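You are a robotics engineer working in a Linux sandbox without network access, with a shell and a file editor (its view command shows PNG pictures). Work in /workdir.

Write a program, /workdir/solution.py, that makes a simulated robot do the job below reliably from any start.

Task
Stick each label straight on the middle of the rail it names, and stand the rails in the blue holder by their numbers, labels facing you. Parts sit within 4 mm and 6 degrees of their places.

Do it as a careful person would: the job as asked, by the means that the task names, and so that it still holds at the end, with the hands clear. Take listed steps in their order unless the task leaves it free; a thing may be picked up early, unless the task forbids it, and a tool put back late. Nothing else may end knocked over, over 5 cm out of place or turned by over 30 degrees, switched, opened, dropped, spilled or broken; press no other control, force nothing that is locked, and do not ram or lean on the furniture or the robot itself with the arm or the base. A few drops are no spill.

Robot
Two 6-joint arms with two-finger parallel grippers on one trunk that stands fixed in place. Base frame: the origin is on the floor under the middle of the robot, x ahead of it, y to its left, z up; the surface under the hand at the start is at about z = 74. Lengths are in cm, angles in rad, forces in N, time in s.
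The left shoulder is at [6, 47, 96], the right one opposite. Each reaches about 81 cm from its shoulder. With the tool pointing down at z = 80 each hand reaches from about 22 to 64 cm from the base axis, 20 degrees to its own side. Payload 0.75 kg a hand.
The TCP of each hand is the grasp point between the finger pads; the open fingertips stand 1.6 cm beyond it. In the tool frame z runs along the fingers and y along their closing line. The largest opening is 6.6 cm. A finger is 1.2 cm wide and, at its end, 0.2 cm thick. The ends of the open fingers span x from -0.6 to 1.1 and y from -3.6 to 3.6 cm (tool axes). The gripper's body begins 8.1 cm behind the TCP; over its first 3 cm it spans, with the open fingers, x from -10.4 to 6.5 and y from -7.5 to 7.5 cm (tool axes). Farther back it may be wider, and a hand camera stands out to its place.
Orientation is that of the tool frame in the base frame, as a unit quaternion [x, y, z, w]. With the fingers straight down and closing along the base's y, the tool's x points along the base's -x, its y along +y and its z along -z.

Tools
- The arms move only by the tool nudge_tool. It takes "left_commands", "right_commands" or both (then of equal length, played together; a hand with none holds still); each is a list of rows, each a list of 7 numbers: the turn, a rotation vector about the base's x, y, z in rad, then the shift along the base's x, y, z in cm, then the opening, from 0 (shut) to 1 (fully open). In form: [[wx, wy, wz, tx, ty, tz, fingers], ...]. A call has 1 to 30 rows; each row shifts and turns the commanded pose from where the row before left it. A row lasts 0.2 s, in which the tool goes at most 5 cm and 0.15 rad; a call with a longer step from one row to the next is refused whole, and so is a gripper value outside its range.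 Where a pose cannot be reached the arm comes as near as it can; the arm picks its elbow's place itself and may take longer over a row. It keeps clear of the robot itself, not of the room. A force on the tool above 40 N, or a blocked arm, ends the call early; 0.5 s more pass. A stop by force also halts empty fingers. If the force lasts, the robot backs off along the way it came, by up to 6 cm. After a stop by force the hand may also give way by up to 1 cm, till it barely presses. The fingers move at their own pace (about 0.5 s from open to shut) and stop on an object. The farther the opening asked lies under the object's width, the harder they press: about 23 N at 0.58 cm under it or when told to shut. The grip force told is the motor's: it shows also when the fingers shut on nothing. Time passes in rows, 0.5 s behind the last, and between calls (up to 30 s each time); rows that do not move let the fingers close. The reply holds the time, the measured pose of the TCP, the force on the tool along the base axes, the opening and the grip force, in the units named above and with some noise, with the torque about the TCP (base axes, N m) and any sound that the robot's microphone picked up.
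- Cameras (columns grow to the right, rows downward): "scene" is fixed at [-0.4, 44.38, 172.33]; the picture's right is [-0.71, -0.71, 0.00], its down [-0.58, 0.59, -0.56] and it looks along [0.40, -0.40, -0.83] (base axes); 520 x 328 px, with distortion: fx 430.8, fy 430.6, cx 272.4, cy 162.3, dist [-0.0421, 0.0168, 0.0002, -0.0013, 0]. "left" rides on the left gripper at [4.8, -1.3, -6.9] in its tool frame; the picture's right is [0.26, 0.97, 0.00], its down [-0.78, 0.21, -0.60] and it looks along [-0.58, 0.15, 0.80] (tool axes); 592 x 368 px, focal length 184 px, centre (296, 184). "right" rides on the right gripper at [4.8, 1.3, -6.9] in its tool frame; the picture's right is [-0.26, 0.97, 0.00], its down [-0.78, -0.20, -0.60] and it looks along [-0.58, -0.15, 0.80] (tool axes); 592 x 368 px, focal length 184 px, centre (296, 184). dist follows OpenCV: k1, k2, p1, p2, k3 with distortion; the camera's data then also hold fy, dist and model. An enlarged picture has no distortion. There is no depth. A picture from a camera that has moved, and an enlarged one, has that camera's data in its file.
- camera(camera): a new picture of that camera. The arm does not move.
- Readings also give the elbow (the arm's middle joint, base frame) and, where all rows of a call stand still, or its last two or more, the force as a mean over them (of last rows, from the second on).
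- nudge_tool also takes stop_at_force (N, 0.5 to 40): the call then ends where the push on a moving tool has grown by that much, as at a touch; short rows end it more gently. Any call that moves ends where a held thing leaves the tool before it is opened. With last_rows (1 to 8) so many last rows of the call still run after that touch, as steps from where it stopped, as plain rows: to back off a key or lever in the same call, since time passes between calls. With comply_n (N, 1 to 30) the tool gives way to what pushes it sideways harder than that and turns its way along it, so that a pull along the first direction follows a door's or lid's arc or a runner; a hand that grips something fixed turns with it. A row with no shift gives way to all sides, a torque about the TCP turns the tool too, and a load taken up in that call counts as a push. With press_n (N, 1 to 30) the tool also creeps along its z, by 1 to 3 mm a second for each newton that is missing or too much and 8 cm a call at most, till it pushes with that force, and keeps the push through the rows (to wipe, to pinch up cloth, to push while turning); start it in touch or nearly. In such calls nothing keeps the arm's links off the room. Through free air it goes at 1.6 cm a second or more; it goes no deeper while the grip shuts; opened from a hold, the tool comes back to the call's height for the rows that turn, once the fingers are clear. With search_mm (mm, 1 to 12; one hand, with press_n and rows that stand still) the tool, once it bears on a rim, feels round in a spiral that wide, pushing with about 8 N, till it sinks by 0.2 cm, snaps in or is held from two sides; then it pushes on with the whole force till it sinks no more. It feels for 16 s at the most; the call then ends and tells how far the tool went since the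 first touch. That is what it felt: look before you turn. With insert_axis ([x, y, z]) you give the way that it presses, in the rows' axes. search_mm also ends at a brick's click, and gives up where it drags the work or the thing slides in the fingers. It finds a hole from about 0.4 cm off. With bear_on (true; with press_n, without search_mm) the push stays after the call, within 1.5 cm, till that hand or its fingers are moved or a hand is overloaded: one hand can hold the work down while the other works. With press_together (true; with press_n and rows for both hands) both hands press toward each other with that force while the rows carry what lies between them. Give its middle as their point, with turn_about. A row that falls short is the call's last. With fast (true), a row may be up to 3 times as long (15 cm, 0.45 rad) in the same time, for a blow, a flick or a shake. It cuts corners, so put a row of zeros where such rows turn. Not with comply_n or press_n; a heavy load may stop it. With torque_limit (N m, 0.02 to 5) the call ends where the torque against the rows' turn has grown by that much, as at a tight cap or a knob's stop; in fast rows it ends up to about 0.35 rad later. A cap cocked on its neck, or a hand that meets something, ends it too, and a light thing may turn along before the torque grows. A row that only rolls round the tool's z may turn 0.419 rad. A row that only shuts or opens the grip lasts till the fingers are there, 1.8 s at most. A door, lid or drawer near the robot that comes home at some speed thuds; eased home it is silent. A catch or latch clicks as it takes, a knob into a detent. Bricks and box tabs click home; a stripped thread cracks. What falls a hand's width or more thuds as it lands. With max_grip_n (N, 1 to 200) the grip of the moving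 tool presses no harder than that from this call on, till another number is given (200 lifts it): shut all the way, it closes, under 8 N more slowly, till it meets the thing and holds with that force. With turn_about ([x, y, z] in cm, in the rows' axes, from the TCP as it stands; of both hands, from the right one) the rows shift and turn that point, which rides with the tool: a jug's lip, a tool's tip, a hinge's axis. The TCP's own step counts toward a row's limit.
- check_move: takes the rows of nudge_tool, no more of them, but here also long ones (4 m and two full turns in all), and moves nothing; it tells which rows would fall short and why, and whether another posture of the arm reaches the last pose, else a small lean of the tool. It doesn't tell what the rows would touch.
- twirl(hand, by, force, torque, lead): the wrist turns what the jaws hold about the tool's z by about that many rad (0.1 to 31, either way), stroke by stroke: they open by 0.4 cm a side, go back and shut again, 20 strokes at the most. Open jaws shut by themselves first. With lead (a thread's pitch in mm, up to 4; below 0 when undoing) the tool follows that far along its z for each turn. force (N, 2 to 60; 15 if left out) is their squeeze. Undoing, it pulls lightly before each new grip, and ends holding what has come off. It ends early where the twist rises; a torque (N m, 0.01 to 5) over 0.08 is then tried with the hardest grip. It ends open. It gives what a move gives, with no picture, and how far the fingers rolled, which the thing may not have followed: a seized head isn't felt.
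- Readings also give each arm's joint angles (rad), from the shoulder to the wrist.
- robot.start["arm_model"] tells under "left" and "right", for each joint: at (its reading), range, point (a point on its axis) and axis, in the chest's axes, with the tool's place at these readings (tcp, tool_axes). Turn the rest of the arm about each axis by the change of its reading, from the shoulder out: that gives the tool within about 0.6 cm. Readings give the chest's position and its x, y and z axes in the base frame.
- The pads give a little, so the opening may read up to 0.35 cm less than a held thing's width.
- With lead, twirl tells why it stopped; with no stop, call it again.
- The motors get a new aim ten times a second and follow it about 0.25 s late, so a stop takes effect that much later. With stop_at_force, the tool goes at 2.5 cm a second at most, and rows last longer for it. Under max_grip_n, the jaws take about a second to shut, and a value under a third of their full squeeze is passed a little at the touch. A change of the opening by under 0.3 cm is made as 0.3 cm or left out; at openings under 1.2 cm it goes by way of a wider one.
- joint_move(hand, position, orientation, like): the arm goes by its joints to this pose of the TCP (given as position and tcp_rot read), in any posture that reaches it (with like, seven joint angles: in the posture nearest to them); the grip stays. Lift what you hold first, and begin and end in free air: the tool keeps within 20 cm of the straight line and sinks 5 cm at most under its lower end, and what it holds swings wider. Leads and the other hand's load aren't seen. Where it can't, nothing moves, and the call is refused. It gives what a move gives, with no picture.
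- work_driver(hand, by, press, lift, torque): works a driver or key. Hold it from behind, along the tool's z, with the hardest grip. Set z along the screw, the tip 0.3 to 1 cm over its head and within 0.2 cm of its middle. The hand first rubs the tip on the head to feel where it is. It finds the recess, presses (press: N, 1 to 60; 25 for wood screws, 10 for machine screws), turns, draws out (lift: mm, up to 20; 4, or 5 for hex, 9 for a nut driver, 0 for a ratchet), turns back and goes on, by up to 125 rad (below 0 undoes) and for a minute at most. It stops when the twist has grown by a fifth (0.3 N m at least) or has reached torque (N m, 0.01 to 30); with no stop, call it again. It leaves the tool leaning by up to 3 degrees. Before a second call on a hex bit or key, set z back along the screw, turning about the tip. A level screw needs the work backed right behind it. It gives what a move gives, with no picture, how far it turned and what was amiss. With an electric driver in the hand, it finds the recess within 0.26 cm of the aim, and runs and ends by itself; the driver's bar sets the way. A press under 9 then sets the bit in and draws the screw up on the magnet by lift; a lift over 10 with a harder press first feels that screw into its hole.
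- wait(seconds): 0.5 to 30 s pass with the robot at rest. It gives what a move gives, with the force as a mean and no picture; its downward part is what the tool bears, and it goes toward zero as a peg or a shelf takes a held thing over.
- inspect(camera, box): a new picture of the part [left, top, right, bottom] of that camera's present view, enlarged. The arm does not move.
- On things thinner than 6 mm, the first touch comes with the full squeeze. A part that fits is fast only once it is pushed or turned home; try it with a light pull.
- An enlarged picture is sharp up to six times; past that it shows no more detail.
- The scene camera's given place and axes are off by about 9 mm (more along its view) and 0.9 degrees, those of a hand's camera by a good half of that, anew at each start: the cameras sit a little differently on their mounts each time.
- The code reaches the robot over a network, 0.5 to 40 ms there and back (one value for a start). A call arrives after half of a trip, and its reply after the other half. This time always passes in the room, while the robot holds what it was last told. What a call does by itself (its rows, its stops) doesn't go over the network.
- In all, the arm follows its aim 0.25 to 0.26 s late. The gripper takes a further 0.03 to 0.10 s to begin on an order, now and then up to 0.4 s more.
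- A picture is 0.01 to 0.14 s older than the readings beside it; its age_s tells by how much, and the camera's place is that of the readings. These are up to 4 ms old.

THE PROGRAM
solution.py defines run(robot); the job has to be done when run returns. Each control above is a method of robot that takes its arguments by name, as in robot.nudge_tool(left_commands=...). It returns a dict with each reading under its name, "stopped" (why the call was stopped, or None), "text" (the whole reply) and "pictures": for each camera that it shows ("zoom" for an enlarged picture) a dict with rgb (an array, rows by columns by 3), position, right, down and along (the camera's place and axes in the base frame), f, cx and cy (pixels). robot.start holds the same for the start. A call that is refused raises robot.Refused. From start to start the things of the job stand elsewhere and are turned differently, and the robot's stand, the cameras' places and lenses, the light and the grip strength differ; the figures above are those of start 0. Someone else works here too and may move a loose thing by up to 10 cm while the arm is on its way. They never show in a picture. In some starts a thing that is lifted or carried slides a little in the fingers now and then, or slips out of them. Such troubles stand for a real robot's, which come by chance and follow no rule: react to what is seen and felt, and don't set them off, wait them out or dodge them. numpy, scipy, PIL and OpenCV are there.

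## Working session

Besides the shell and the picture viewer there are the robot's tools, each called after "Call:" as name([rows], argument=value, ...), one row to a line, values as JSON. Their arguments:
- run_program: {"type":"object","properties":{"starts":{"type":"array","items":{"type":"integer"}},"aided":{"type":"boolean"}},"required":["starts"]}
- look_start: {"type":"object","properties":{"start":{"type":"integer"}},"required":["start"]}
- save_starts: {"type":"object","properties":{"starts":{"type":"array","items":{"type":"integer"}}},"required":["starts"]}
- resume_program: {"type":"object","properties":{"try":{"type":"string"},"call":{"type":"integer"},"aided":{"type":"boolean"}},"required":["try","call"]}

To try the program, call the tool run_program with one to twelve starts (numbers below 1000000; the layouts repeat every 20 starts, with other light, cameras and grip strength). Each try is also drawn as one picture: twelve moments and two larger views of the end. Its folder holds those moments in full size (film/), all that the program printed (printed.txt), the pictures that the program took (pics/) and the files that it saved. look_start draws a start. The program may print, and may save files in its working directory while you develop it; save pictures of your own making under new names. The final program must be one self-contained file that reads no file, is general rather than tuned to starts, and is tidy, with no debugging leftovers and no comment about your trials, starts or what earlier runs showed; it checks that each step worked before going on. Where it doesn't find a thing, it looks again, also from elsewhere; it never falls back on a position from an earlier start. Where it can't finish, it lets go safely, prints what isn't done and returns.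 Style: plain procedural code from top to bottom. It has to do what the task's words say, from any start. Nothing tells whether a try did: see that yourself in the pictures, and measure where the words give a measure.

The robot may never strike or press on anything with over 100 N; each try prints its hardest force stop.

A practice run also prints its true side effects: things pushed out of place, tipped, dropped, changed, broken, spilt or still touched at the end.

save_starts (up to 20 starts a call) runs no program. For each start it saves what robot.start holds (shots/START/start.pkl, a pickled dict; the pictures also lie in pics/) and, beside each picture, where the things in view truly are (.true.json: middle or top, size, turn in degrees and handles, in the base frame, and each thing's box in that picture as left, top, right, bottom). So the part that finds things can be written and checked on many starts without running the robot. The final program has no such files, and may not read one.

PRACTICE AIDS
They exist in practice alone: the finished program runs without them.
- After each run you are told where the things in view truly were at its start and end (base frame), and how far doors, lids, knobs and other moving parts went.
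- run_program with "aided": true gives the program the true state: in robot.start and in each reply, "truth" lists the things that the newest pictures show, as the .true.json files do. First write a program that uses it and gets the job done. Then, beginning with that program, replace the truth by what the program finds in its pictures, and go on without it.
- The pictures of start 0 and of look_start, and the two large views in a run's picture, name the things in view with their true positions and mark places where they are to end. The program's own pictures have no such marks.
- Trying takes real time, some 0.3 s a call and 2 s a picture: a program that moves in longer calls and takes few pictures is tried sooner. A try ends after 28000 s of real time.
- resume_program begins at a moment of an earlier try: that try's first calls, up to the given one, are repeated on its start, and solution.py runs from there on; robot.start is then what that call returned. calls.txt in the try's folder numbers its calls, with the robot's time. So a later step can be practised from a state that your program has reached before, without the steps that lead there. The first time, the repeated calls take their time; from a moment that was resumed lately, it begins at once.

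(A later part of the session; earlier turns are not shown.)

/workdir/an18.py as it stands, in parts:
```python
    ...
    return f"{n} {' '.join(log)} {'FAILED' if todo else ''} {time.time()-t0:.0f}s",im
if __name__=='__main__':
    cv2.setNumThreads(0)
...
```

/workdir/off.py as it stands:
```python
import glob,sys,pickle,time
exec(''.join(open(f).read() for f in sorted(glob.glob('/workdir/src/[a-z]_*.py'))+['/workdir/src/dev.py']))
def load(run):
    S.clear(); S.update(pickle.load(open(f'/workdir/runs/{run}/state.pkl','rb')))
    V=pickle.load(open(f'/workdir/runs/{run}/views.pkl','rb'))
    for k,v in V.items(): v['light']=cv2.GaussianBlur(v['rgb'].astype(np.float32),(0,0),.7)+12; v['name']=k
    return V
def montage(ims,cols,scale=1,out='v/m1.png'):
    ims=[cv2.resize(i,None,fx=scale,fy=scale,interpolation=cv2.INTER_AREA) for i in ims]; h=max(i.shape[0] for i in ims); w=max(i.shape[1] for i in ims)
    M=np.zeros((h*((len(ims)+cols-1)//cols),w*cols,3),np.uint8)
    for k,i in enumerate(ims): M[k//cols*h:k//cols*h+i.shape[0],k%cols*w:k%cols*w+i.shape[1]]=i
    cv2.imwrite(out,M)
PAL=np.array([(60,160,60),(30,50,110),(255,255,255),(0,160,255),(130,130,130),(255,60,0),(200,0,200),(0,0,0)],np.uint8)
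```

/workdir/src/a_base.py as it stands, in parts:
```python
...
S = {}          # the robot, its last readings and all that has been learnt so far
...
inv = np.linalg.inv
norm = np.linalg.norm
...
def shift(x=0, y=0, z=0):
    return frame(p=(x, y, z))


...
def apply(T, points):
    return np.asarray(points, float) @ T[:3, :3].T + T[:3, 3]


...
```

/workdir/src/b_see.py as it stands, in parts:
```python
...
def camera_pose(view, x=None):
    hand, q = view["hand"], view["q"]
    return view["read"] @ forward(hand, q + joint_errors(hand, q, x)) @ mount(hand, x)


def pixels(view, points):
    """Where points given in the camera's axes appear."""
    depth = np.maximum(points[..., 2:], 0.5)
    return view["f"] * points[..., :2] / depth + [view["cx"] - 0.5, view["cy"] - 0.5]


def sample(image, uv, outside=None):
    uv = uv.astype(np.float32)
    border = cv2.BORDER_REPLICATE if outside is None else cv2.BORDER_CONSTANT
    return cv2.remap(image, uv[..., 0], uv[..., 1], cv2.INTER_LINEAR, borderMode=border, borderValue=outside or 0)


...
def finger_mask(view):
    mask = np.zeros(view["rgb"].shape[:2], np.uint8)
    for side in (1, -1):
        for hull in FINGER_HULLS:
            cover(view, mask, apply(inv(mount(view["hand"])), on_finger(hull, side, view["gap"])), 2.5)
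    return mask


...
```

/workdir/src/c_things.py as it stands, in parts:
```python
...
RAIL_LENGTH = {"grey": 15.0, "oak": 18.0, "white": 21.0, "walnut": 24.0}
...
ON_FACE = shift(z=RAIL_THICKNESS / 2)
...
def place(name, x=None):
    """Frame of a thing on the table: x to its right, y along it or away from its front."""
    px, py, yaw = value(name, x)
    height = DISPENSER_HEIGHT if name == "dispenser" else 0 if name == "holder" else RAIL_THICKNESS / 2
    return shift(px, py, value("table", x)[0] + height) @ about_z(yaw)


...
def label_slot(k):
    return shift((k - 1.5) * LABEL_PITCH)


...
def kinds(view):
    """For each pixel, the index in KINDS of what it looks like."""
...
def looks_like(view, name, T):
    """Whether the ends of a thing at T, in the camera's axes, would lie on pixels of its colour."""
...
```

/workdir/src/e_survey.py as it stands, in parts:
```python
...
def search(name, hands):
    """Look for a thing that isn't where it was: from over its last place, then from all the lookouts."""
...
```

View /workdir/v/m1.png

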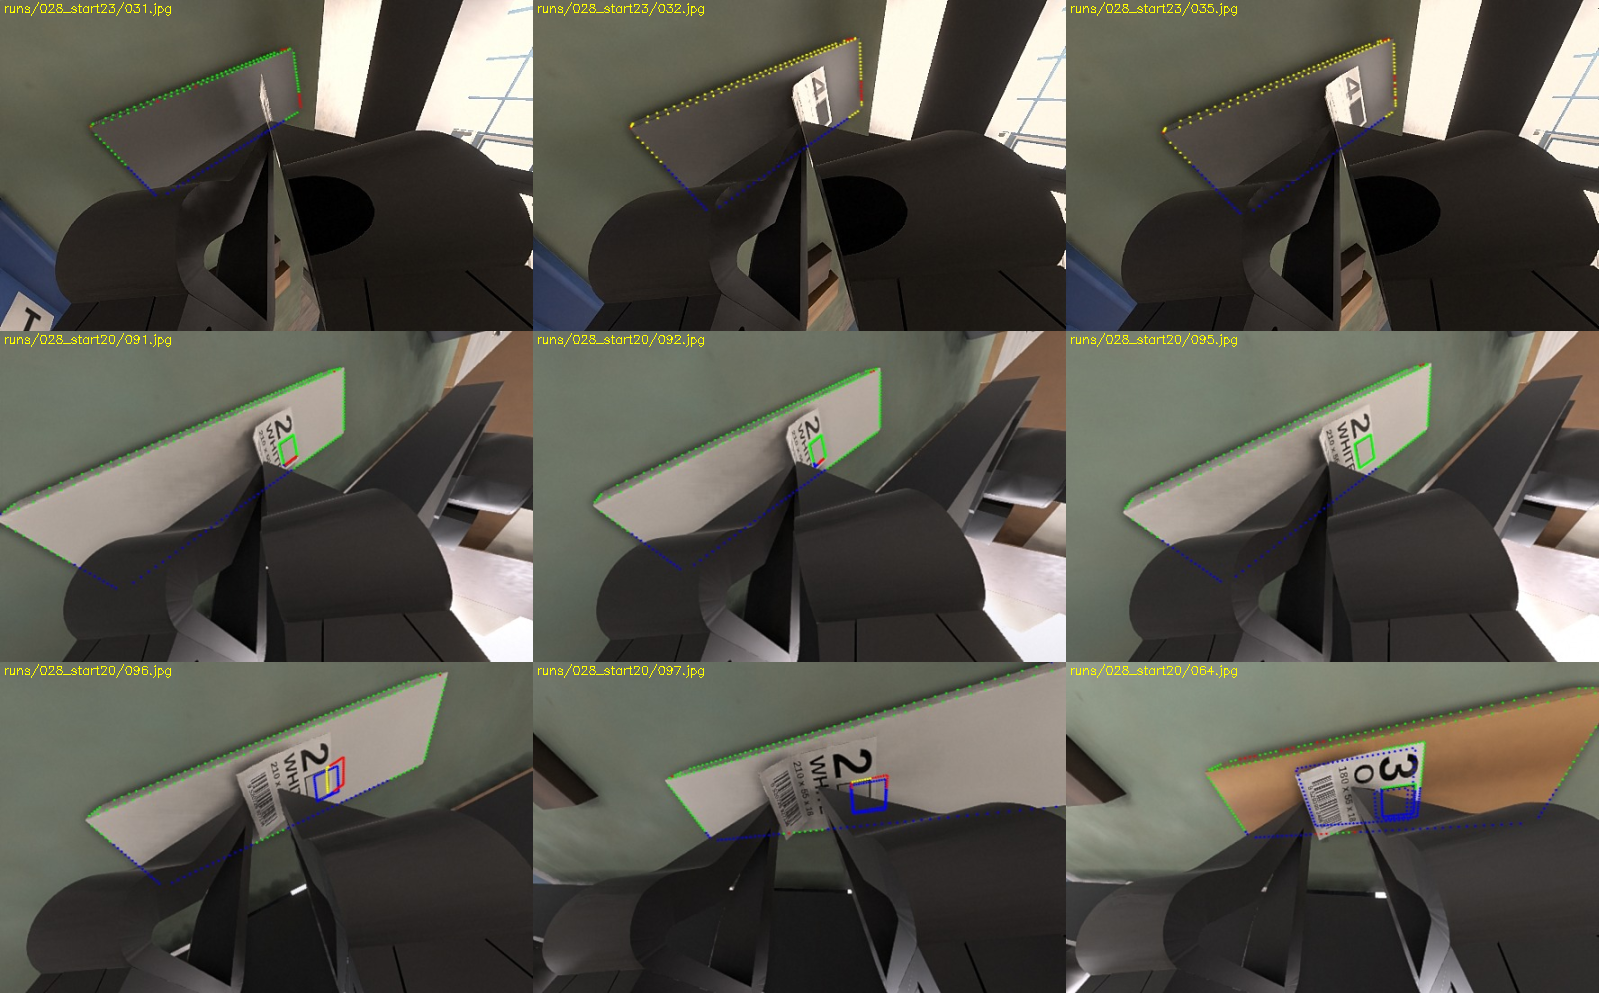

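```bash
cd /workdir && for s in 20 21 22 23; do echo == $s; grep -n -E "SETBACK|truth \[|carry|shut|LABEL|h -4|pick" runs/028_start$s/log.txt | cut -c1-110 | sed 's/ gap.*//; s/(.rail true.*//' | awk '{$1="";print}' | tr '\n' ';' | cut -c1-4200; echo; done
```

```text
== 20
 #21] pick grey 75; #34] LABEL grey [-0.14 0.53] 0.2; #36] shut [ 32.67 -17.46 76.51] [3.6, 2.4, 0.6]; #43] h -4.05 [ 39.87 -19.04 88.56] [-2.2, -3.2, 2.9]; #44] carry oak left [26. -9.]; #46] shut [36.58 24.77 76.68] [-1.5, 2.3, 4.7]; #46] SETBACK the oak rail is not in the fingers; #46] truth [[36.9, 25.3, 74.9], -81.0, 0]; #47] carry oak left [26. -9.]; #49] shut [36.26 24.98 76.69] [-1.0, -0.2, 2.6]; #52] pick oak 70; #66] LABEL oak [-0.13 0.32] 0.6; #68] shut [ 25.67 -15.28 76.65] [1.1, 1.2, 2.4]; #75] h -4.05 [ 39.94 -11.84 91.11] [-0.6, -0.1, 1.2]; #76] carry white left [26. -9.]; #78] shut [48.61 38.05 76.59] [0.5, -0.1, -0.1]; #79] SETBACK the left arm was stopped on its way; #79] truth [[28.2, -7.7, 74.9], 147.0, 0]; #80] carry white left [26. -9.]; #82] shut [27.79 -7.62 76.6 ] [2.6, -4.3, 5.2]; #85] pick white 55; #99] LABEL white [-0.26 -0.74] -1.0; #101] shut [ 25.57 -16.58 76.65] [-1.9, -2.5, 5.1]; #108] h -4.05 [39.65 -4.68 94.24] [-1.6, -4.5, 1.2]; #109] carry walnut left [26. -9.]; #113] shut [39.72 14.12 76.72] [3.5, -2.9, 0.2]; #116] pick walnut 75; #119] SETBACK the walnut label stayed on the dispenser; #119] truth [[26.8, -9.2, 74.9], -180.0, 0]; #119] pick walnut 75; #131] LABEL walnut [-0.1 0.3] -1.3; #135] shut [ 26.2 -19.75 76.61] [-2.9, -0.5, 3.1]; #142] h -4.05 [39.85 2.56 99.37] [0.4, 2.4, 13.5];

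== 21
 #21] carry grey right [ 28. -24.]; #24] shut [ 26.17 -27.16 76.62] [2.1, 3.0, 3.8]; #28] pick grey 70; #39] LABEL grey [-0.05 -0.16] -0.9; #41] shut [ 28.29 -30.18 76.73] [0.0, 0.9, 6.4]; #41] SETBACK the grey rail is not in the fingers; #41] truth [[29.7, -23.3, 74.9], -162.0, 0]; #44] shut [ 31.7 -29.22 76.74] [-5.9, -1.8, 4.6]; #51] h -4.05 [ 40.37 -33.77 89.3 ] [0.6, 0.9, 2.0]; #52] carry oak right [ 28. -24.]; #54] shut [32.57 8.67 76.61] [-5.4, -13.8, 3.0]; #57] pick oak 65; #60] SETBACK the oak label stayed on the dispenser; #60] truth [[28.0, -23.9, 74.9], 180.0, 0]; #60] pick oak 65; #63] SETBACK the oak label stayed on the dispenser; #63] truth [[28.0, -23.9, 74.9], 180.0, 0]; #63] pick oak 65; #66] SETBACK the oak label stayed on the dispenser; #66] truth [[28.0, -23.9, 74.9], 180.0, 0]; #66] carry white left [34. 6.]; #68] shut [42.18 23.47 76.66] [-2.4, 2.1, 2.4]; #71] carry white right [ 46. -51.]; #73] shut [34.27 5.94 76.71] [0.4, 2.5, -0.2]; #74] SETBACK the right arm was stopped on its way; #74] truth [[43.5, -32.8, 92.5], 180.0, 47]; #76] SETBACK no way to handle the white rail where it lies; #76] truth [[52.2, -31.5, 74.9], -175.0, 0]; #76] SETBACK no way to handle the white rail where it lies; #76] truth [[52.2, -31.5, 74.9], -175.0, 0]; #76] carry walnut left [28. 3.]; #78] shut [36.7 -3.26 76.65] [9.4, -15.2, -0.3]; #81] pick walnut 70; #84] SETBACK the walnut label stayed on the dispenser; #84] truth [[28.2, 2.7, 74.9], 0.0, 0]; #84] pick walnut 70; #87] SETBACK the walnut label stayed on the dispenser; #87] truth [[28.2, 2.7, 74.9], 0.0, 0]; #87] pick walnut 70; #90] SETBACK the walnut label stayed on the dispenser; #90] truth [[28.2, 2.7, 74.9], 0.0, 0]; #90] pick oak 65; #93] SETBACK the oak label stayed on the dispenser; #93] truth [[28.0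, -23.9, 74.9], 180.0, 0]; #93] pick oak 65; #96] SETBACK the oak label stayed on the dispenser; #96] truth [[28.0, -23.9, 74.9], 180.0, 0]; #96] pick oak 65; #99] SETBACK the oak label stayed on the dispenser; #99] truth [[28.0, -23.9, 74.9], 180.0, 0]; #99] SETBACK no way to handle the white rail where it lies; #99] truth [[52.2, -31.5, 74.9], -175.0, 0]; #99] SETBACK no way to handle the white rail where it lies; #99] truth [[52.2, -31.5, 74.9], -175.0, 0]; #99] SETBACK no way to handle the white rail where it lies; #99] truth [[52.2, -31.5, 74.9], -175.0, 0]; #99] pick walnut 70; #102] SETBACK the walnut label stayed on the dispenser; #102] truth [[28.2, 2.7, 74.9], 0.0, 0]; #102] pick walnut 70; #105] SETBACK the walnut label stayed on the dispenser; #105] truth [[28.2, 2.7, 74.9], 0.0, 0]; #105] pick walnut 70; #108] SETBACK the walnut label stayed on the dispenser; #108] truth [[28.2, 2.7, 74.9], 0.0, 0];

== 22
 #21] carry grey right [ 32. -24.]; #23] shut [ 28.19 -24.2 76.43] [-0.4, -0.2, 3.7]; #23] SETBACK the grey rail is not in the fingers; #23] truth [[28.8, -24.3, 74.9], -93.0, 0]; #24] carry grey right [ 32. -24.]; #26] shut [ 26.94 -24.36 76.34] [-2.3, -2.0, 2.4]; #29] pick grey 65; #42] LABEL grey [-0.02 0.24] 0.4; #44] shut [ 32.2 -29.44 76.5 ] [-3.3, -0.8, 2.8]; #51] h -4.05 [ 44.12 -33.79 88.26] [1.4, 1.3, 2.6]; #52] carry oak right [ 32. -24.]; #54] shut [35.77 8.19 76.64] [4.8, 11.3, -3.2]; #57] pick oak 65; #69] LABEL oak [ 0.09 -0.3 ] 1.5; #71] shut [ 32.64 -31.73 76.61] [2.3, 0.7, 1.2]; #71] SETBACK the oak rail is not in the fingers; #71] truth [[33.8, -24.1, 74.9], -176.0, 0]; #74] shut [ 33.8 -31.6 76.58] [-4.2, -1.3, 1.5]; #81] h -4.05 [ 44.21 -26.65 91.4 ] [-1.3, -1.6, 2.0]; #82] carry white left [ 28. -21.]; #84] shut [46.13 18.7 76.12] [-5.4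, 4.2, 1.5]; #84] SETBACK the white rail is not in the fingers; #84] truth [[43.3, 21.1, 74.9], -124.0, 0]; #85] carry white left [ 28. -21.]; #87] shut [45.82 18.94 76.37] [-3.4, 3.2, 0.4]; #88] SETBACK the left arm was stopped on its way; #88] truth [[39.5, 10.9, 74.9], -103.0, 0]; #89] carry white left [ 30. -21.]; #93] shut [34.4 11.84 76.48] [-0.6, 4.5, 1.0]; #97] pick white 70; #110] LABEL white [0.09 0.68] 0.7; #113] shut [ 30.41 -29.98 76.44] [-0.1, -0.3, 3.9]; #120] h -4.05 [ 44.79 -19.45 94.32] [1.3, 1.8, 1.7]; #121] carry walnut right [ 32. -24.]; #123] shut [39.91 -0.53 76.43] [6.3, 7.5, 6.8]; #124] SETBACK the walnut rail is not in the fingers; #124] truth [[33.8, -7.7, 79.6], 99.0, 19]; #125] carry walnut right [ 32. -24.]; #129] shut [31.95 -7.94 76.47] [5.2, 7.8, 0.3]; #132] pick walnut 65; #145] LABEL walnut [-0.11 -0.28] 0.8; #148] shut [ 31.74 -34.34 76.61] [-1.1, -0.2, 0.3]; #155] h -4.05 [ 44.83 -12.37 97.14] [1.1, -0.2, 17.6];

== 23
 #21] carry grey right [ 36. -21.]; #23] shut [ 36.46 -16.88 76.57] [0.8, 1.6, 7.0]; #26] pick grey 70; #32] SETBACK can't see the grey label in the fingers; #32] truth [[35.9, -20.9, 74.9], -75.0, 0]; #35] SETBACK can't see the grey label in the fingers; #35] truth [[35.9, -20.9, 74.9], -75.0, 0]; #39] SETBACK can't see the grey label in the fingers; #39] truth [[35.9, -20.9, 74.9], -75.0, 0]; #42] SETBACK can't see the grey label in the fingers; #42] truth [[35.9, -20.9, 74.9], -75.0, 0]; #46] SETBACK can't see the grey label in the fingers; #46] truth [[35.9, -20.9, 74.9], -75.0, 0]; #50] SETBACK can't see the grey label in the fingers; #50] truth [[35.9, -20.9, 74.9], -75.0, 0]; #50] carry oak left [34. -9.]; #54] shut [38.48 8.55 76.63] [7.9, -7.6, 0.6]; #57] pick oak 65; #76] SETBACK the oak is not where it was; #76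] truth [[33.9, -8.7, 74.9], 74.0, 0]; #78] shut [ 41.31 -10.83 76.55] [7.1, 4.2, 5.9]; #85] h -4.05 [ 50.68 -26.6 91.4 ] [3.5, 2.0, 18.5]; #86] carry white left [36. -9.]; #88] shut [51.25 17.29 76.55] [-1.6, 1.6, 1.8]; #91] pick white 70; #94] SETBACK the white label stayed on the dispenser; #94] truth [[35.9, -8.9, 74.9], -105.0, 0]; #94] pick white 70; #97] SETBACK the white label stayed on the dispenser; #97] truth [[35.9, -8.9, 74.9], -105.0, 0]; #97] pick white 70; #100] SETBACK the white label stayed on the dispenser; #100] truth [[35.9, -8.9, 74.9], -105.0, 0]; #100] carry walnut right [ 28. -54.]; #102] SETBACK the walnut is not where it was; #102] truth [[49.8, -1.6, 74.9], -97.0, 0]; #102] carry walnut right [ 28. -54.]; #104] shut [47.74 -1.43 76.79] [-0.2, 0.0, -0.2]; #107] pick walnut 65; #120] LABEL walnut [0.09 0.25] -0.4; #120] carry walnut right [ 54. -54.]; #122] shut [ 28.44 -54.28 76.57] [-0.5, -0.7, 0.5]; #128] shut [ 51.09 -63.96 76.61] [-0.5, 0.4, 0.3]; #135] h -4.05 [ 50.5 -12.56 97.26] [0.3, 1.9, 0.6]; #136] carry white right [32. -6.]; #138] shut [36.59 -9.05 76.63] [-3.7, -3.5, 0.3]; #141] pick white 70; #144] SETBACK the white label stayed on the dispenser; #144] truth [[31.7, -5.9, 74.9], 31.0, 0]; #144] pick white 70; #145] SETBACK the dispenser is not where it was; #145] truth [[31.7, -5.9, 74.9], 31.0, 0]; #145] pick white 70; #157] LABEL white [0.07 0.23] -1.3; #159] shut [ 36.76 -14.08 76.55] [-5.5, -4.3, 2.5]; #166] h -4.05 [ 50.52 -19.6 94.42] [-0.3, -0.1, 0.7];
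```

```bash
cd /workdir && head -c 600 runs/028_start22/calls.txt; echo; for s in 20 21 22; do echo == $s; grep -n -i -E "stop|left the|slip|thud" runs/028_start$s/calls.txt | cut -c1-220 | head -20; done; grep -B3 -A1 SETBACK runs/028_start22/log.txt | cut -c1-150; tail -12 runs/028_start22/log.txt | cut -c1-150
```

```text
1 5.6 s nudge_tool
2 9.5 s nudge_tool
3 14.2 s nudge_tool
4 15.1 s nudge_tool
5 15.1 s inspect
6 16.2 s nudge_tool
7 16.2 s camera
8 22.5 s nudge_tool
9 23.2 s nudge_tool
10 23.2 s inspect
11 23.9 s nudge_tool
12 23.9 s camera
13 28.7 s nudge_tool
14 29.6 s nudge_tool
15 29.6 s inspect
16 30.5 s nudge_tool
17 30.5 s camera
18 35.3 s nudge_tool
19 36.0 s nudge_tool
20 36.0 s inspect
21 36.8 s nudge_tool
22 36.8 s camera
23 41.0 s nudge_tool
24 41.0 s camera
25 43.0 s nudge_tool
26 47.7 s nudge_tool
27 48.6 s nudge_tool
28 48.6 s inspect
29 49.6 s nudge_tool
30 49.6 s camera
31 55.0 s nudge_tool
== 20
== 21
== 22
[103s #22] check grey [ 0.17  0.   -0.  ]
[106s #23] check grey [0.02 0.1  0.  ]
[109s #23] shut [ 28.19 -24.2   76.43] [-0.4, -0.2, 3.7] gap 5.42 33.2  
[111s #23] SETBACK the grey rail is not in the fingers
[111s #23]   truth [[28.8, -24.3, 74.9], -93.0, 0]
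--
[378s #70] check oak [0.04 0.05 0.  ]
[379s #71] check oak [-0.01 -0.01 -0.  ]
[382s #71] shut [ 32.64 -31.73  76.61] [2.3, 0.7, 1.2] gap 5.42 33.0  
[385s #71] SETBACK the oak rail is not in the fingers
[385s #71]   truth [[33.8, -24.1, 74.9], -176.0, 0]
--
[441s #83] check white [0.02 0.13 0.  ]
[446s #84] check white [-0.    0.05  0.  ]
[449s #84] shut [46.13 18.7  76.12] [-5.4, 4.2, 1.5] gap 5.44 32.8  
[451s #84] SETBACK the white rail is not in the fingers
[451s #84]   truth [[43.3, 21.1, 74.9], -124.0, 0]
--
[466s #87] check white [-0.02 -0.01 -0.  ]
[471s #87] shut [45.82 18.94 76.37] [-3.4, 3.2, 0.4] gap 5.44 33.3  
[472s #88] slip [ 0.01 -0.15  0.01 -0.01 -0.    0.  ]
[474s #88] SETBACK the left arm was stopped on its way
[474s #88]   truth [[39.5, 10.9, 74.9], -103.0, 0]
--
[690s #123] check walnut [ 0.01 -0.05  0.  ]
[693s #123] shut [39.91 -0.53 76.43] [6.3, 7.5, 6.8] gap 5.44 32.6  
[694s #124] slip [-0.01 -0.21  0.06  0.02 -0.   -0.01]
[712s #124] SETBACK the walnut rail is not in the fingers
[712s #124]   truth [[33.8, -7.7, 79.6], 99.0, 19]
[903s #152] h -0.6 [ 44.6  -12.08 101.25] [-1.0, 0.5, 2.4] gap 5.44 33.1  
[903s #153] slip [ 0.02 -0.14  0.51 -0.07 -0.01  0.  ]
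[903s #153] True [-0.323  3.832 -0.094  0.001  0.003 -0.011]
[904s #153] h -2 [ 44.86 -12.25 101.07] [0.5, 0.6, 11.6] gap 5.44 33.3  
[904s #154] slip [ 0.04 -0.1   0.98 -0.11 -0.01  0.01]
[904s #154] True [-0.225  3.71  -0.226 -0.014 -0.005 -0.019]
[905s #154] h -3.3 [ 45.   -12.51  99.36] [0.8, -0.2, 16.2] gap 5.46 32.8  
[905s #155] slip [ 0.05  0.47  0.98 -0.09 -0.01  0.01]
[905s #155] True [ 0.022  2.641 -0.751  0.05  -0.017 -0.021]
[907s #155] h -4.05 [ 44.83 -12.37  97.14] [1.1, -0.2, 17.6] gap 5.48 33.4  
[907s #156] slip [-0.03  3.23  0.77 -0.11 -0.   -0.01]
[907s #156] [-0.077  3.13  -0.143 -0.001 -0.005 -0.032]
```

```bash
cd /workdir && cat > an22.py <<'E'
from off import *
PRINT = np.dstack(np.meshgrid(np.arange(-1.85, 1.9, 0.1), np.arange(0.05, 2.9, 0.1), 0.0)).reshape(29,38,3) if 0 else np.array([(x, y, 0) for y in np.arange(2.85, 0, -0.1) for x in np.arange(-1.85, 1.9, 0.1)])
def shades(view, points):
    uv = pixels(view, points)
    return sample(np.log(view["light"].mean(2)), uv), sample(view["hidden"], uv, 1) == 0
def setx(v):
    S['x']=v['x'].copy(); S['index']=v['index']
def match_print(view, name, T, tilts=(0,), depth=2.0):
    n=(PRINT[:,1]>3-depth).sum(); u,v=PRINT[:n,0],PRINT[:n,1]-3; ink=S['print'][name][:n]
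    end=inv(camera_pose(view))@T@shift(y=3)
    def likeness(guesses):
        x,y,yaw,tilt=guesses.T[...,None]; a=v*np.cos(tilt)
        got,seen=shades(view,apply(end,np.stack([x+u*np.cos(yaw)-a*np.sin(yaw),y+u*np.sin(yaw)+a*np.cos(yaw),-v*np.sin(tilt)],-1)))
        count=seen.sum(1,keepdims=True)+1e-6
        a,b=((c-(c*seen).sum(1,keepdims=True)/count)*seen for c in (got,ink))
        return (a*b).sum(1)/(norm(a,axis=1)*norm(b,axis=1)+1e-6)*np.minimum(count[:,0]/(0.4*n),1)
    guesses=np.array(list(product(np.arange(-1,1.1,0.2),np.arange(-1.6,1.7,0.2),(-0.08,0,0.08),tilts)))
    step=np.array([0.1,0.1,0.04,0.08*(len(tilts)>1)])
    for k in range(14):
        score=likeness(guesses); best=guesses[score.argmax()]
        guesses=best+np.array(list(product((0,-1,1),repeat=4)))*step*0.8**k
    return best,score.max()
if __name__=='__main__':
  import re
  ims=[]
  for run in sys.argv[1:]:
    V=load(run); log=open(f'runs/{run}/log.txt').read().split('\n')
    first=int(re.search(r'#(\d+)',log[0]).group(1)); setx(V[f'{first+1:03d}']); S['print']={}
    for name,k in S['slot'].items():
        T=place('dispenser')@label_slot(k); P=[]
        for j in (0,1,2):
            v=V[f'{first-j:03d}']; got,seen=shades(v,apply(inv(camera_pose(v))@T,PRINT)[None])
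            if seen.all(): P.append(got[0])
        S['print'][name]=np.mean(P,0); ims+=[cv2.resize(np.uint8(np.clip(np.exp(p-p.max()).reshape(-1,38)*255,0,255)),None,fx=3,fy=3)[...,None].repeat(3,2) for p in P+[S['print'][name]]*(4-len(P))]
    name=None
    for l in log:
        m=re.search(r'#(\d+)\] (\w+) (\w+)?',l)
        if m and m.group(2)=='check' and m.group(3) in RAIL_LENGTH: name=m.group(3)
        if m and m.group(2) in('end','LABEL'):
            n=int(m.group(1)); v=V[f'{n:03d}']; v['hidden']=finger_mask(v); setx(V[f'{n+1:03d}']); t0=time.time()
            b,s=match_print(v,name,place(name)@ON_FACE,(0,) if m.group(2)=='LABEL' else (0.05,0.2,0.35))
            print(n,name,m.group(2),b[:2].round(2),np.degrees(b[2:]).round(1),round(s,2),'|',re.sub(r"\('rail.*'label',",'T',l.split(']',1)[1]),f'{time.time()-t0:.2f}s')
  montage(ims,8)
E
python3 an22.py 028_start20 028_start22
```

```text
27 grey end [ 0.04 -0.43] [-0.5 26.5] 0.93 |  end [-0.02 -0.47  0.11] [-25.7   0.3   1. ] T [0.08, 0.21, 2.7]) 0.23s
28 grey end [0.07 0.16] [-1.4 25.2] 0.93 |  end [0.08 0.2  0.  ] [-24.3  -0.4  -0.8] T [0.05, 0.61, 2.7]) 0.17s
29 grey end [-0.08 -0.03] [-0.3 20.5] 0.93 |  end [-0.08 -0.04  0.04] [-19.9  -0.4  -0. ] T [-0.04, 0.5, 2.6]) 0.17s
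30 grey end [-0.09 -0.36] [-0.9  4.2] 0.95 |  end [-0.13 -0.47  0.12] [-4.7  0.1 -0.8] T [-0.1, -0.01, 1.9]) 0.18s
31 grey end [-0.05 -0.14] [-0.7  1.5] 0.93 |  end [-0.07 -0.18  0.06] [-3.3  0.4 -0.5] T [-0.01, 0.1, 1.7]) 0.18s
32 grey end [-0.16  0.57] [-0.2 -0.3] 0.89 |  end [-0.11  0.61 -0.14] [-4.3 -1.4 -0.7] T [-0.06, 0.8, 1.8]) 0.17s
34 grey LABEL [-0.18  0.54] [0.4 0. ] 0.88 |  LABEL grey [-0.14  0.53] 0.2 T [-0.14, 0.59, 0.9]) 0.12s
58 oak end [0.25 0.47] [-0.5 14.6] 0.96 |  end [ 0.3   0.53 -0.07] [-14.   -0.9  -2. ] T [0.1, 0.7, 2.5]) 0.17s
59 oak end [-0.03 -0.09] [ 0.8 14.6] 0.96 |  end [-0.   -0.15  0.07] [-14.5  -2.4  -1.5] T [-0.1, 0.3, 2.5]) 0.18s
60 oak end [-0.04  0.14] [ 2.5 12.1] 0.97 |  end [-0.    0.14  0.01] [-11.8  -1.9   0.3] T [-0.0, 0.5, 2.4]) 0.17s
61 oak end [-0.04 -0.11] [ 1.9 15.4] 0.96 |  end [-0.01 -0.17  0.07] [-15.1  -2.4  -0.6] T [-0.0, 0.3, 2.5]) 0.17s
62 oak end [-0.16 -0.11] [ 2.4 -0.7] 0.95 |  end [-0.13 -0.22  0.09] [ 1.4 -2.7 -0.3] T [0.0, 0.0, 1.8]) 0.17s
63 oak end [-0.06 -0.25] [ 1.  -0.5] 0.93 |  end [-0.1  -0.31  0.08] [0.8 0.8 1.3] T [0.0, -0.2, 1.6]) 0.21s
64 oak end [-0.22  0.36] [-0.6  3.1] 0.91 |  end [-0.18  0.38 -0.09] [-3.4 -1.2 -0.4] T [-0.2, 0.5, 1.7]) 0.17s
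66 oak LABEL [-0.17  0.34] [0.4 0. ] 0.9 |  LABEL oak [-0.13  0.32] 0.6 T [-0.1, 0.3, 1.0]) 0.11s
91 white end [0.15 0.7 ] [-0.6  7.1] 0.96 |  end [ 0.25  0.99 -0.22] [-3.1  0.   1. ] T [0.1, 1.1, 2.2]) 0.16s
92 white end [-0.19 -0.65] [-1.7 15.9] 0.96 |  end [-0.26 -0.73  0.17] [-13.9  -0.6  -0.9] T [-0.3, -0.2, 2.5]) 0.16s
93 white end [ 0.09 -0.  ] [-0.6  8.7] 0.97 |  end [ 0.09  0.08 -0.01] [-5.9 -0.   0.5] T [0.1, 0.4, 2.3]) 0.16s
94 white end [-0.   -0.19] [-1.1 11.1] 0.96 |  end [-0.02 -0.16  0.04] [-8.7 -0.2 -0.2] T [0.0, 0.2, 2.3]) 0.16s
95 white end [-0.15 -0.62] [-1.3  1.5] 0.97 |  end [-0.21 -0.81  0.22] [-0.7 -2.4 -2.2] T [-0.3, -0.4, 1.7]) 0.16s
99 white LABEL [-0.2  -0.78] [-1.3  0. ] 0.96 |  LABEL white [-0.26 -0.74] -1.0 T [-0.29, -0.7, 0.9]) 0.12s
125 walnut end [-0.09 -0.28] [-0.2 23.3] 0.94 |  end [-0.12 -0.33  0.11] [-22.4  -0.6  -0.3] T [-0.1, 0.3, 2.6]) 0.18s
126 walnut end [ 0.12 -0.01] [-0.3 23.9] 0.94 |  end [0.09 0.01 0.05] [-22.8  -0.7   0. ] T [0.1, 0.6, 2.6]) 0.16s
127 walnut end [-0.01 -0.23] [-0.3  5.6] 0.98 |  end [-0.05 -0.31  0.12] [-5.4 -0.6 -0.8] T [-0.1, 0.1, 2.0]) 0.16s
128 walnut end [-0.13  0.44] [-0.8 12.8] 0.98 |  end [-0.11  0.52 -0.08] [-12.9  -0.5  -1.3] T [-0.2, 0.5, 1.8]) 0.16s
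131 walnut LABEL [-0.04  0.29] [-1.2  0. ] 0.93 |  LABEL walnut [-0.1  0.3] -1.3 T [-0.1, 0.3, 0.9]) 0.11s
35 grey end [-0.1   0.07] [ 0.5 15. ] 0.98 |  end [-0.08  0.11  0.02] [-14.6  -1.2  -0.6] T [0.0, 0.8, 2.5]) 0.16s
36 grey end [0.11 0.05] [ 0.9 13.1] 0.98 |  end [0.14 0.08 0.03] [-12.7  -1.4  -0.2] T [0.1, 0.5, 2.5]) 0.16s
37 grey end [-0.01 -0.09] [ 1.  16.7] 0.98 |  end [-0.01 -0.08  0.06] [-15.9  -1.3  -0.2] T [0.0, 0.4, 2.6]) 0.16s
38 grey end [0.15 0.26] [ 0.9 -3.3] 0.95 |  end [ 0.17  0.41 -0.05] [-8.1 -3.5 -3.7] T [0.1, 0.3, 1.8]) 0.17s
39 grey end [0.28 0.04] [ 0.5 -0.3] 0.97 |  end [0.29 0.1  0.01] [-0.3 -1.3 -0.1] T [-0.0, 0.2, 1.6]) 0.17s
40 grey end [ 0.01 -0.13] [0.5 0.8] 0.93 |  end [-0.   -0.06  0.02] [-1.6 -0.3  0.8] T [-0.0, 0.4, 2.0]) 0.17s
42 grey LABEL [-0.05  0.19] [0.5 0. ] 0.95 |  LABEL grey [-0.02  0.24] 0.4 T [-0.0, 0.3, 0.9]) 0.11s
63 oak end [0.15 0.31] [-0.2 14.4] 0.98 |  end [ 0.24  0.37 -0.02] [-13.8  -2.2  -2.3] T [0.1, 0.8, 2.4]) 0.17s
64 oak end [-0.1   0.02] [ 1.8 14.2] 0.98 |  end [-0.02  0.05  0.04] [-13.4  -2.4  -0.6] T [-0.1, 0.5, 2.4]) 0.17s
65 oak end [-0.03 -0.37] [2.2 0.5] 0.97 |  end [-0.01 -0.42  0.11] [ 0.1 -1.   0.9] T [0.1, 0.0, 1.7]) 0.16s
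66 oak end [-0.  -0.3] [1.2 0.2] 0.96 |  end [ 0.01 -0.29  0.07] [ 0.7 -0.8  1.1] T [0.1, -0.1, 1.6]) 0.17s
67 oak end [-0.03 -0.37] [-3.  9.] 0.91 |  end [-0.05 -0.23  0.05] [-0.9  0.7  1.4] T [0.1, 0.0, 1.7]) 0.16s
69 oak LABEL [-0.03 -0.34] [1.9 0. ] 0.91 |  LABEL oak [ 0.09 -0.3 ] 1.5 T [0.1, -0.3, 0.9]) 0.10s
103 white end [-0.08  0.32] [ 0.  15.6] 0.95 |  end [ 0.02  0.46 -0.08] [-12.9  -2.5  -0.9] T [-0.0, 0.8, 2.4]) 0.15s
104 white end [-0.12 -0.27] [ 0.9 16.2] 0.95 |  end [-0.09 -0.26  0.08] [-14.1  -2.4  -0.4] T [-0.1, 0.2, 2.4]) 0.15s
105 white end [ 0.03 -0.05] [-0.5 16.9] 0.94 |  end [0.04 0.03 0.02] [-14.4  -2.6  -0.2] T [0.1, 0.5, 2.5]) 0.16s
106 white end [ 0.02 -0.08] [0.5 5.6] 0.96 |  end [ 0.03 -0.06  0.05] [-4.  -2.5 -0.3] T [0.1, 0.3, 1.7]) 0.15s
107 white end [0.05 0.08] [0.6 1.3] 0.96 |  end [ 0.06  0.17 -0.03] [ 1.2 -0.5  1.2] T [0.1, 0.2, 1.6]) 0.16s
110 white LABEL [0.09 0.62] [0.3 0. ] 0.94 |  LABEL white [0.09 0.68] 0.7 T [0.1, 0.7, 0.9]) 0.11s
138 walnut end [-0.21  0.37] [-0.4 13.6] 0.99 |  end [-0.15  0.45 -0.04] [-13.2  -1.6  -1.4] T [-0.31, 0.8, 2.4]) 0.16s
139 walnut end [-0.11 -0.13] [ 0.8 13.7] 0.99 |  end [-0.11 -0.13  0.07] [-13.2  -0.8   0.2] T [-0.1, 0.3, 2.4]) 0.15s
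140 walnut end [0.07 0.05] [ 0.5 13.7] 0.99 |  end [0.09 0.08 0.04] [-13.5  -1.2  -0.5] T [-0.0, 0.4, 2.4]) 0.16s
141 walnut end [-0.19 -0.38] [0.8 6.2] 0.99 |  end [-0.22 -0.44  0.12] [-6.1 -0.2  0.3] T [-0.1, 0.1, 1.8]) 0.15s
142 walnut end [-0.19 -0.24] [ 0.8 -0.3] 0.97 |  end [-0.2  -0.24  0.07] [-1.3 -0.6  0.1] T [-0.2, -0.1, 1.5]) 0.15s
143 walnut end [-0.22 -0.17] [-0.   3.7] 0.89 |  end [-0.21 -0.11  0.02] [-2.1 -0.2  0.3] T [-0.1, 0.1, 1.7]) 0.14s
145 walnut LABEL [-0.17 -0.33] [1. 0.] 0.94 |  LABEL walnut [-0.11 -0.28] 0.8 T [-0.1, -0.3, 0.9]) 0.10s
```

View /workdir/v/m1.png

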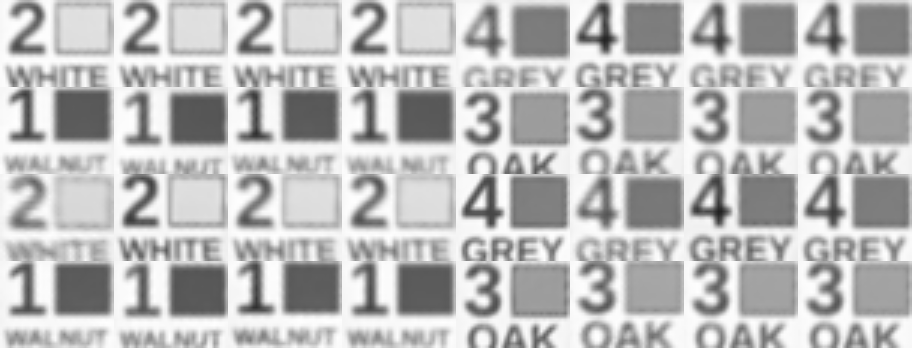

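```bash
cd /workdir && cat > an23.py <<'E'
from an22 import *
V=load('028_start23'); S['where']={k:'table' for k in S['where']}; S['on rail']={}
ims=[]
for n in ('031','032','035','039'):
    v=V[n]; setx(v); v['hidden']=finger_mask(v)
    T=inv(camera_pose(v))@place('grey'); print(n,looks_like(v,'grey',T))
    ims.append(PAL[kinds(v)])
montage(ims,2,.7)
E
python3 an23.py
```

```text
031 True
032 False
035 False
039 False
```

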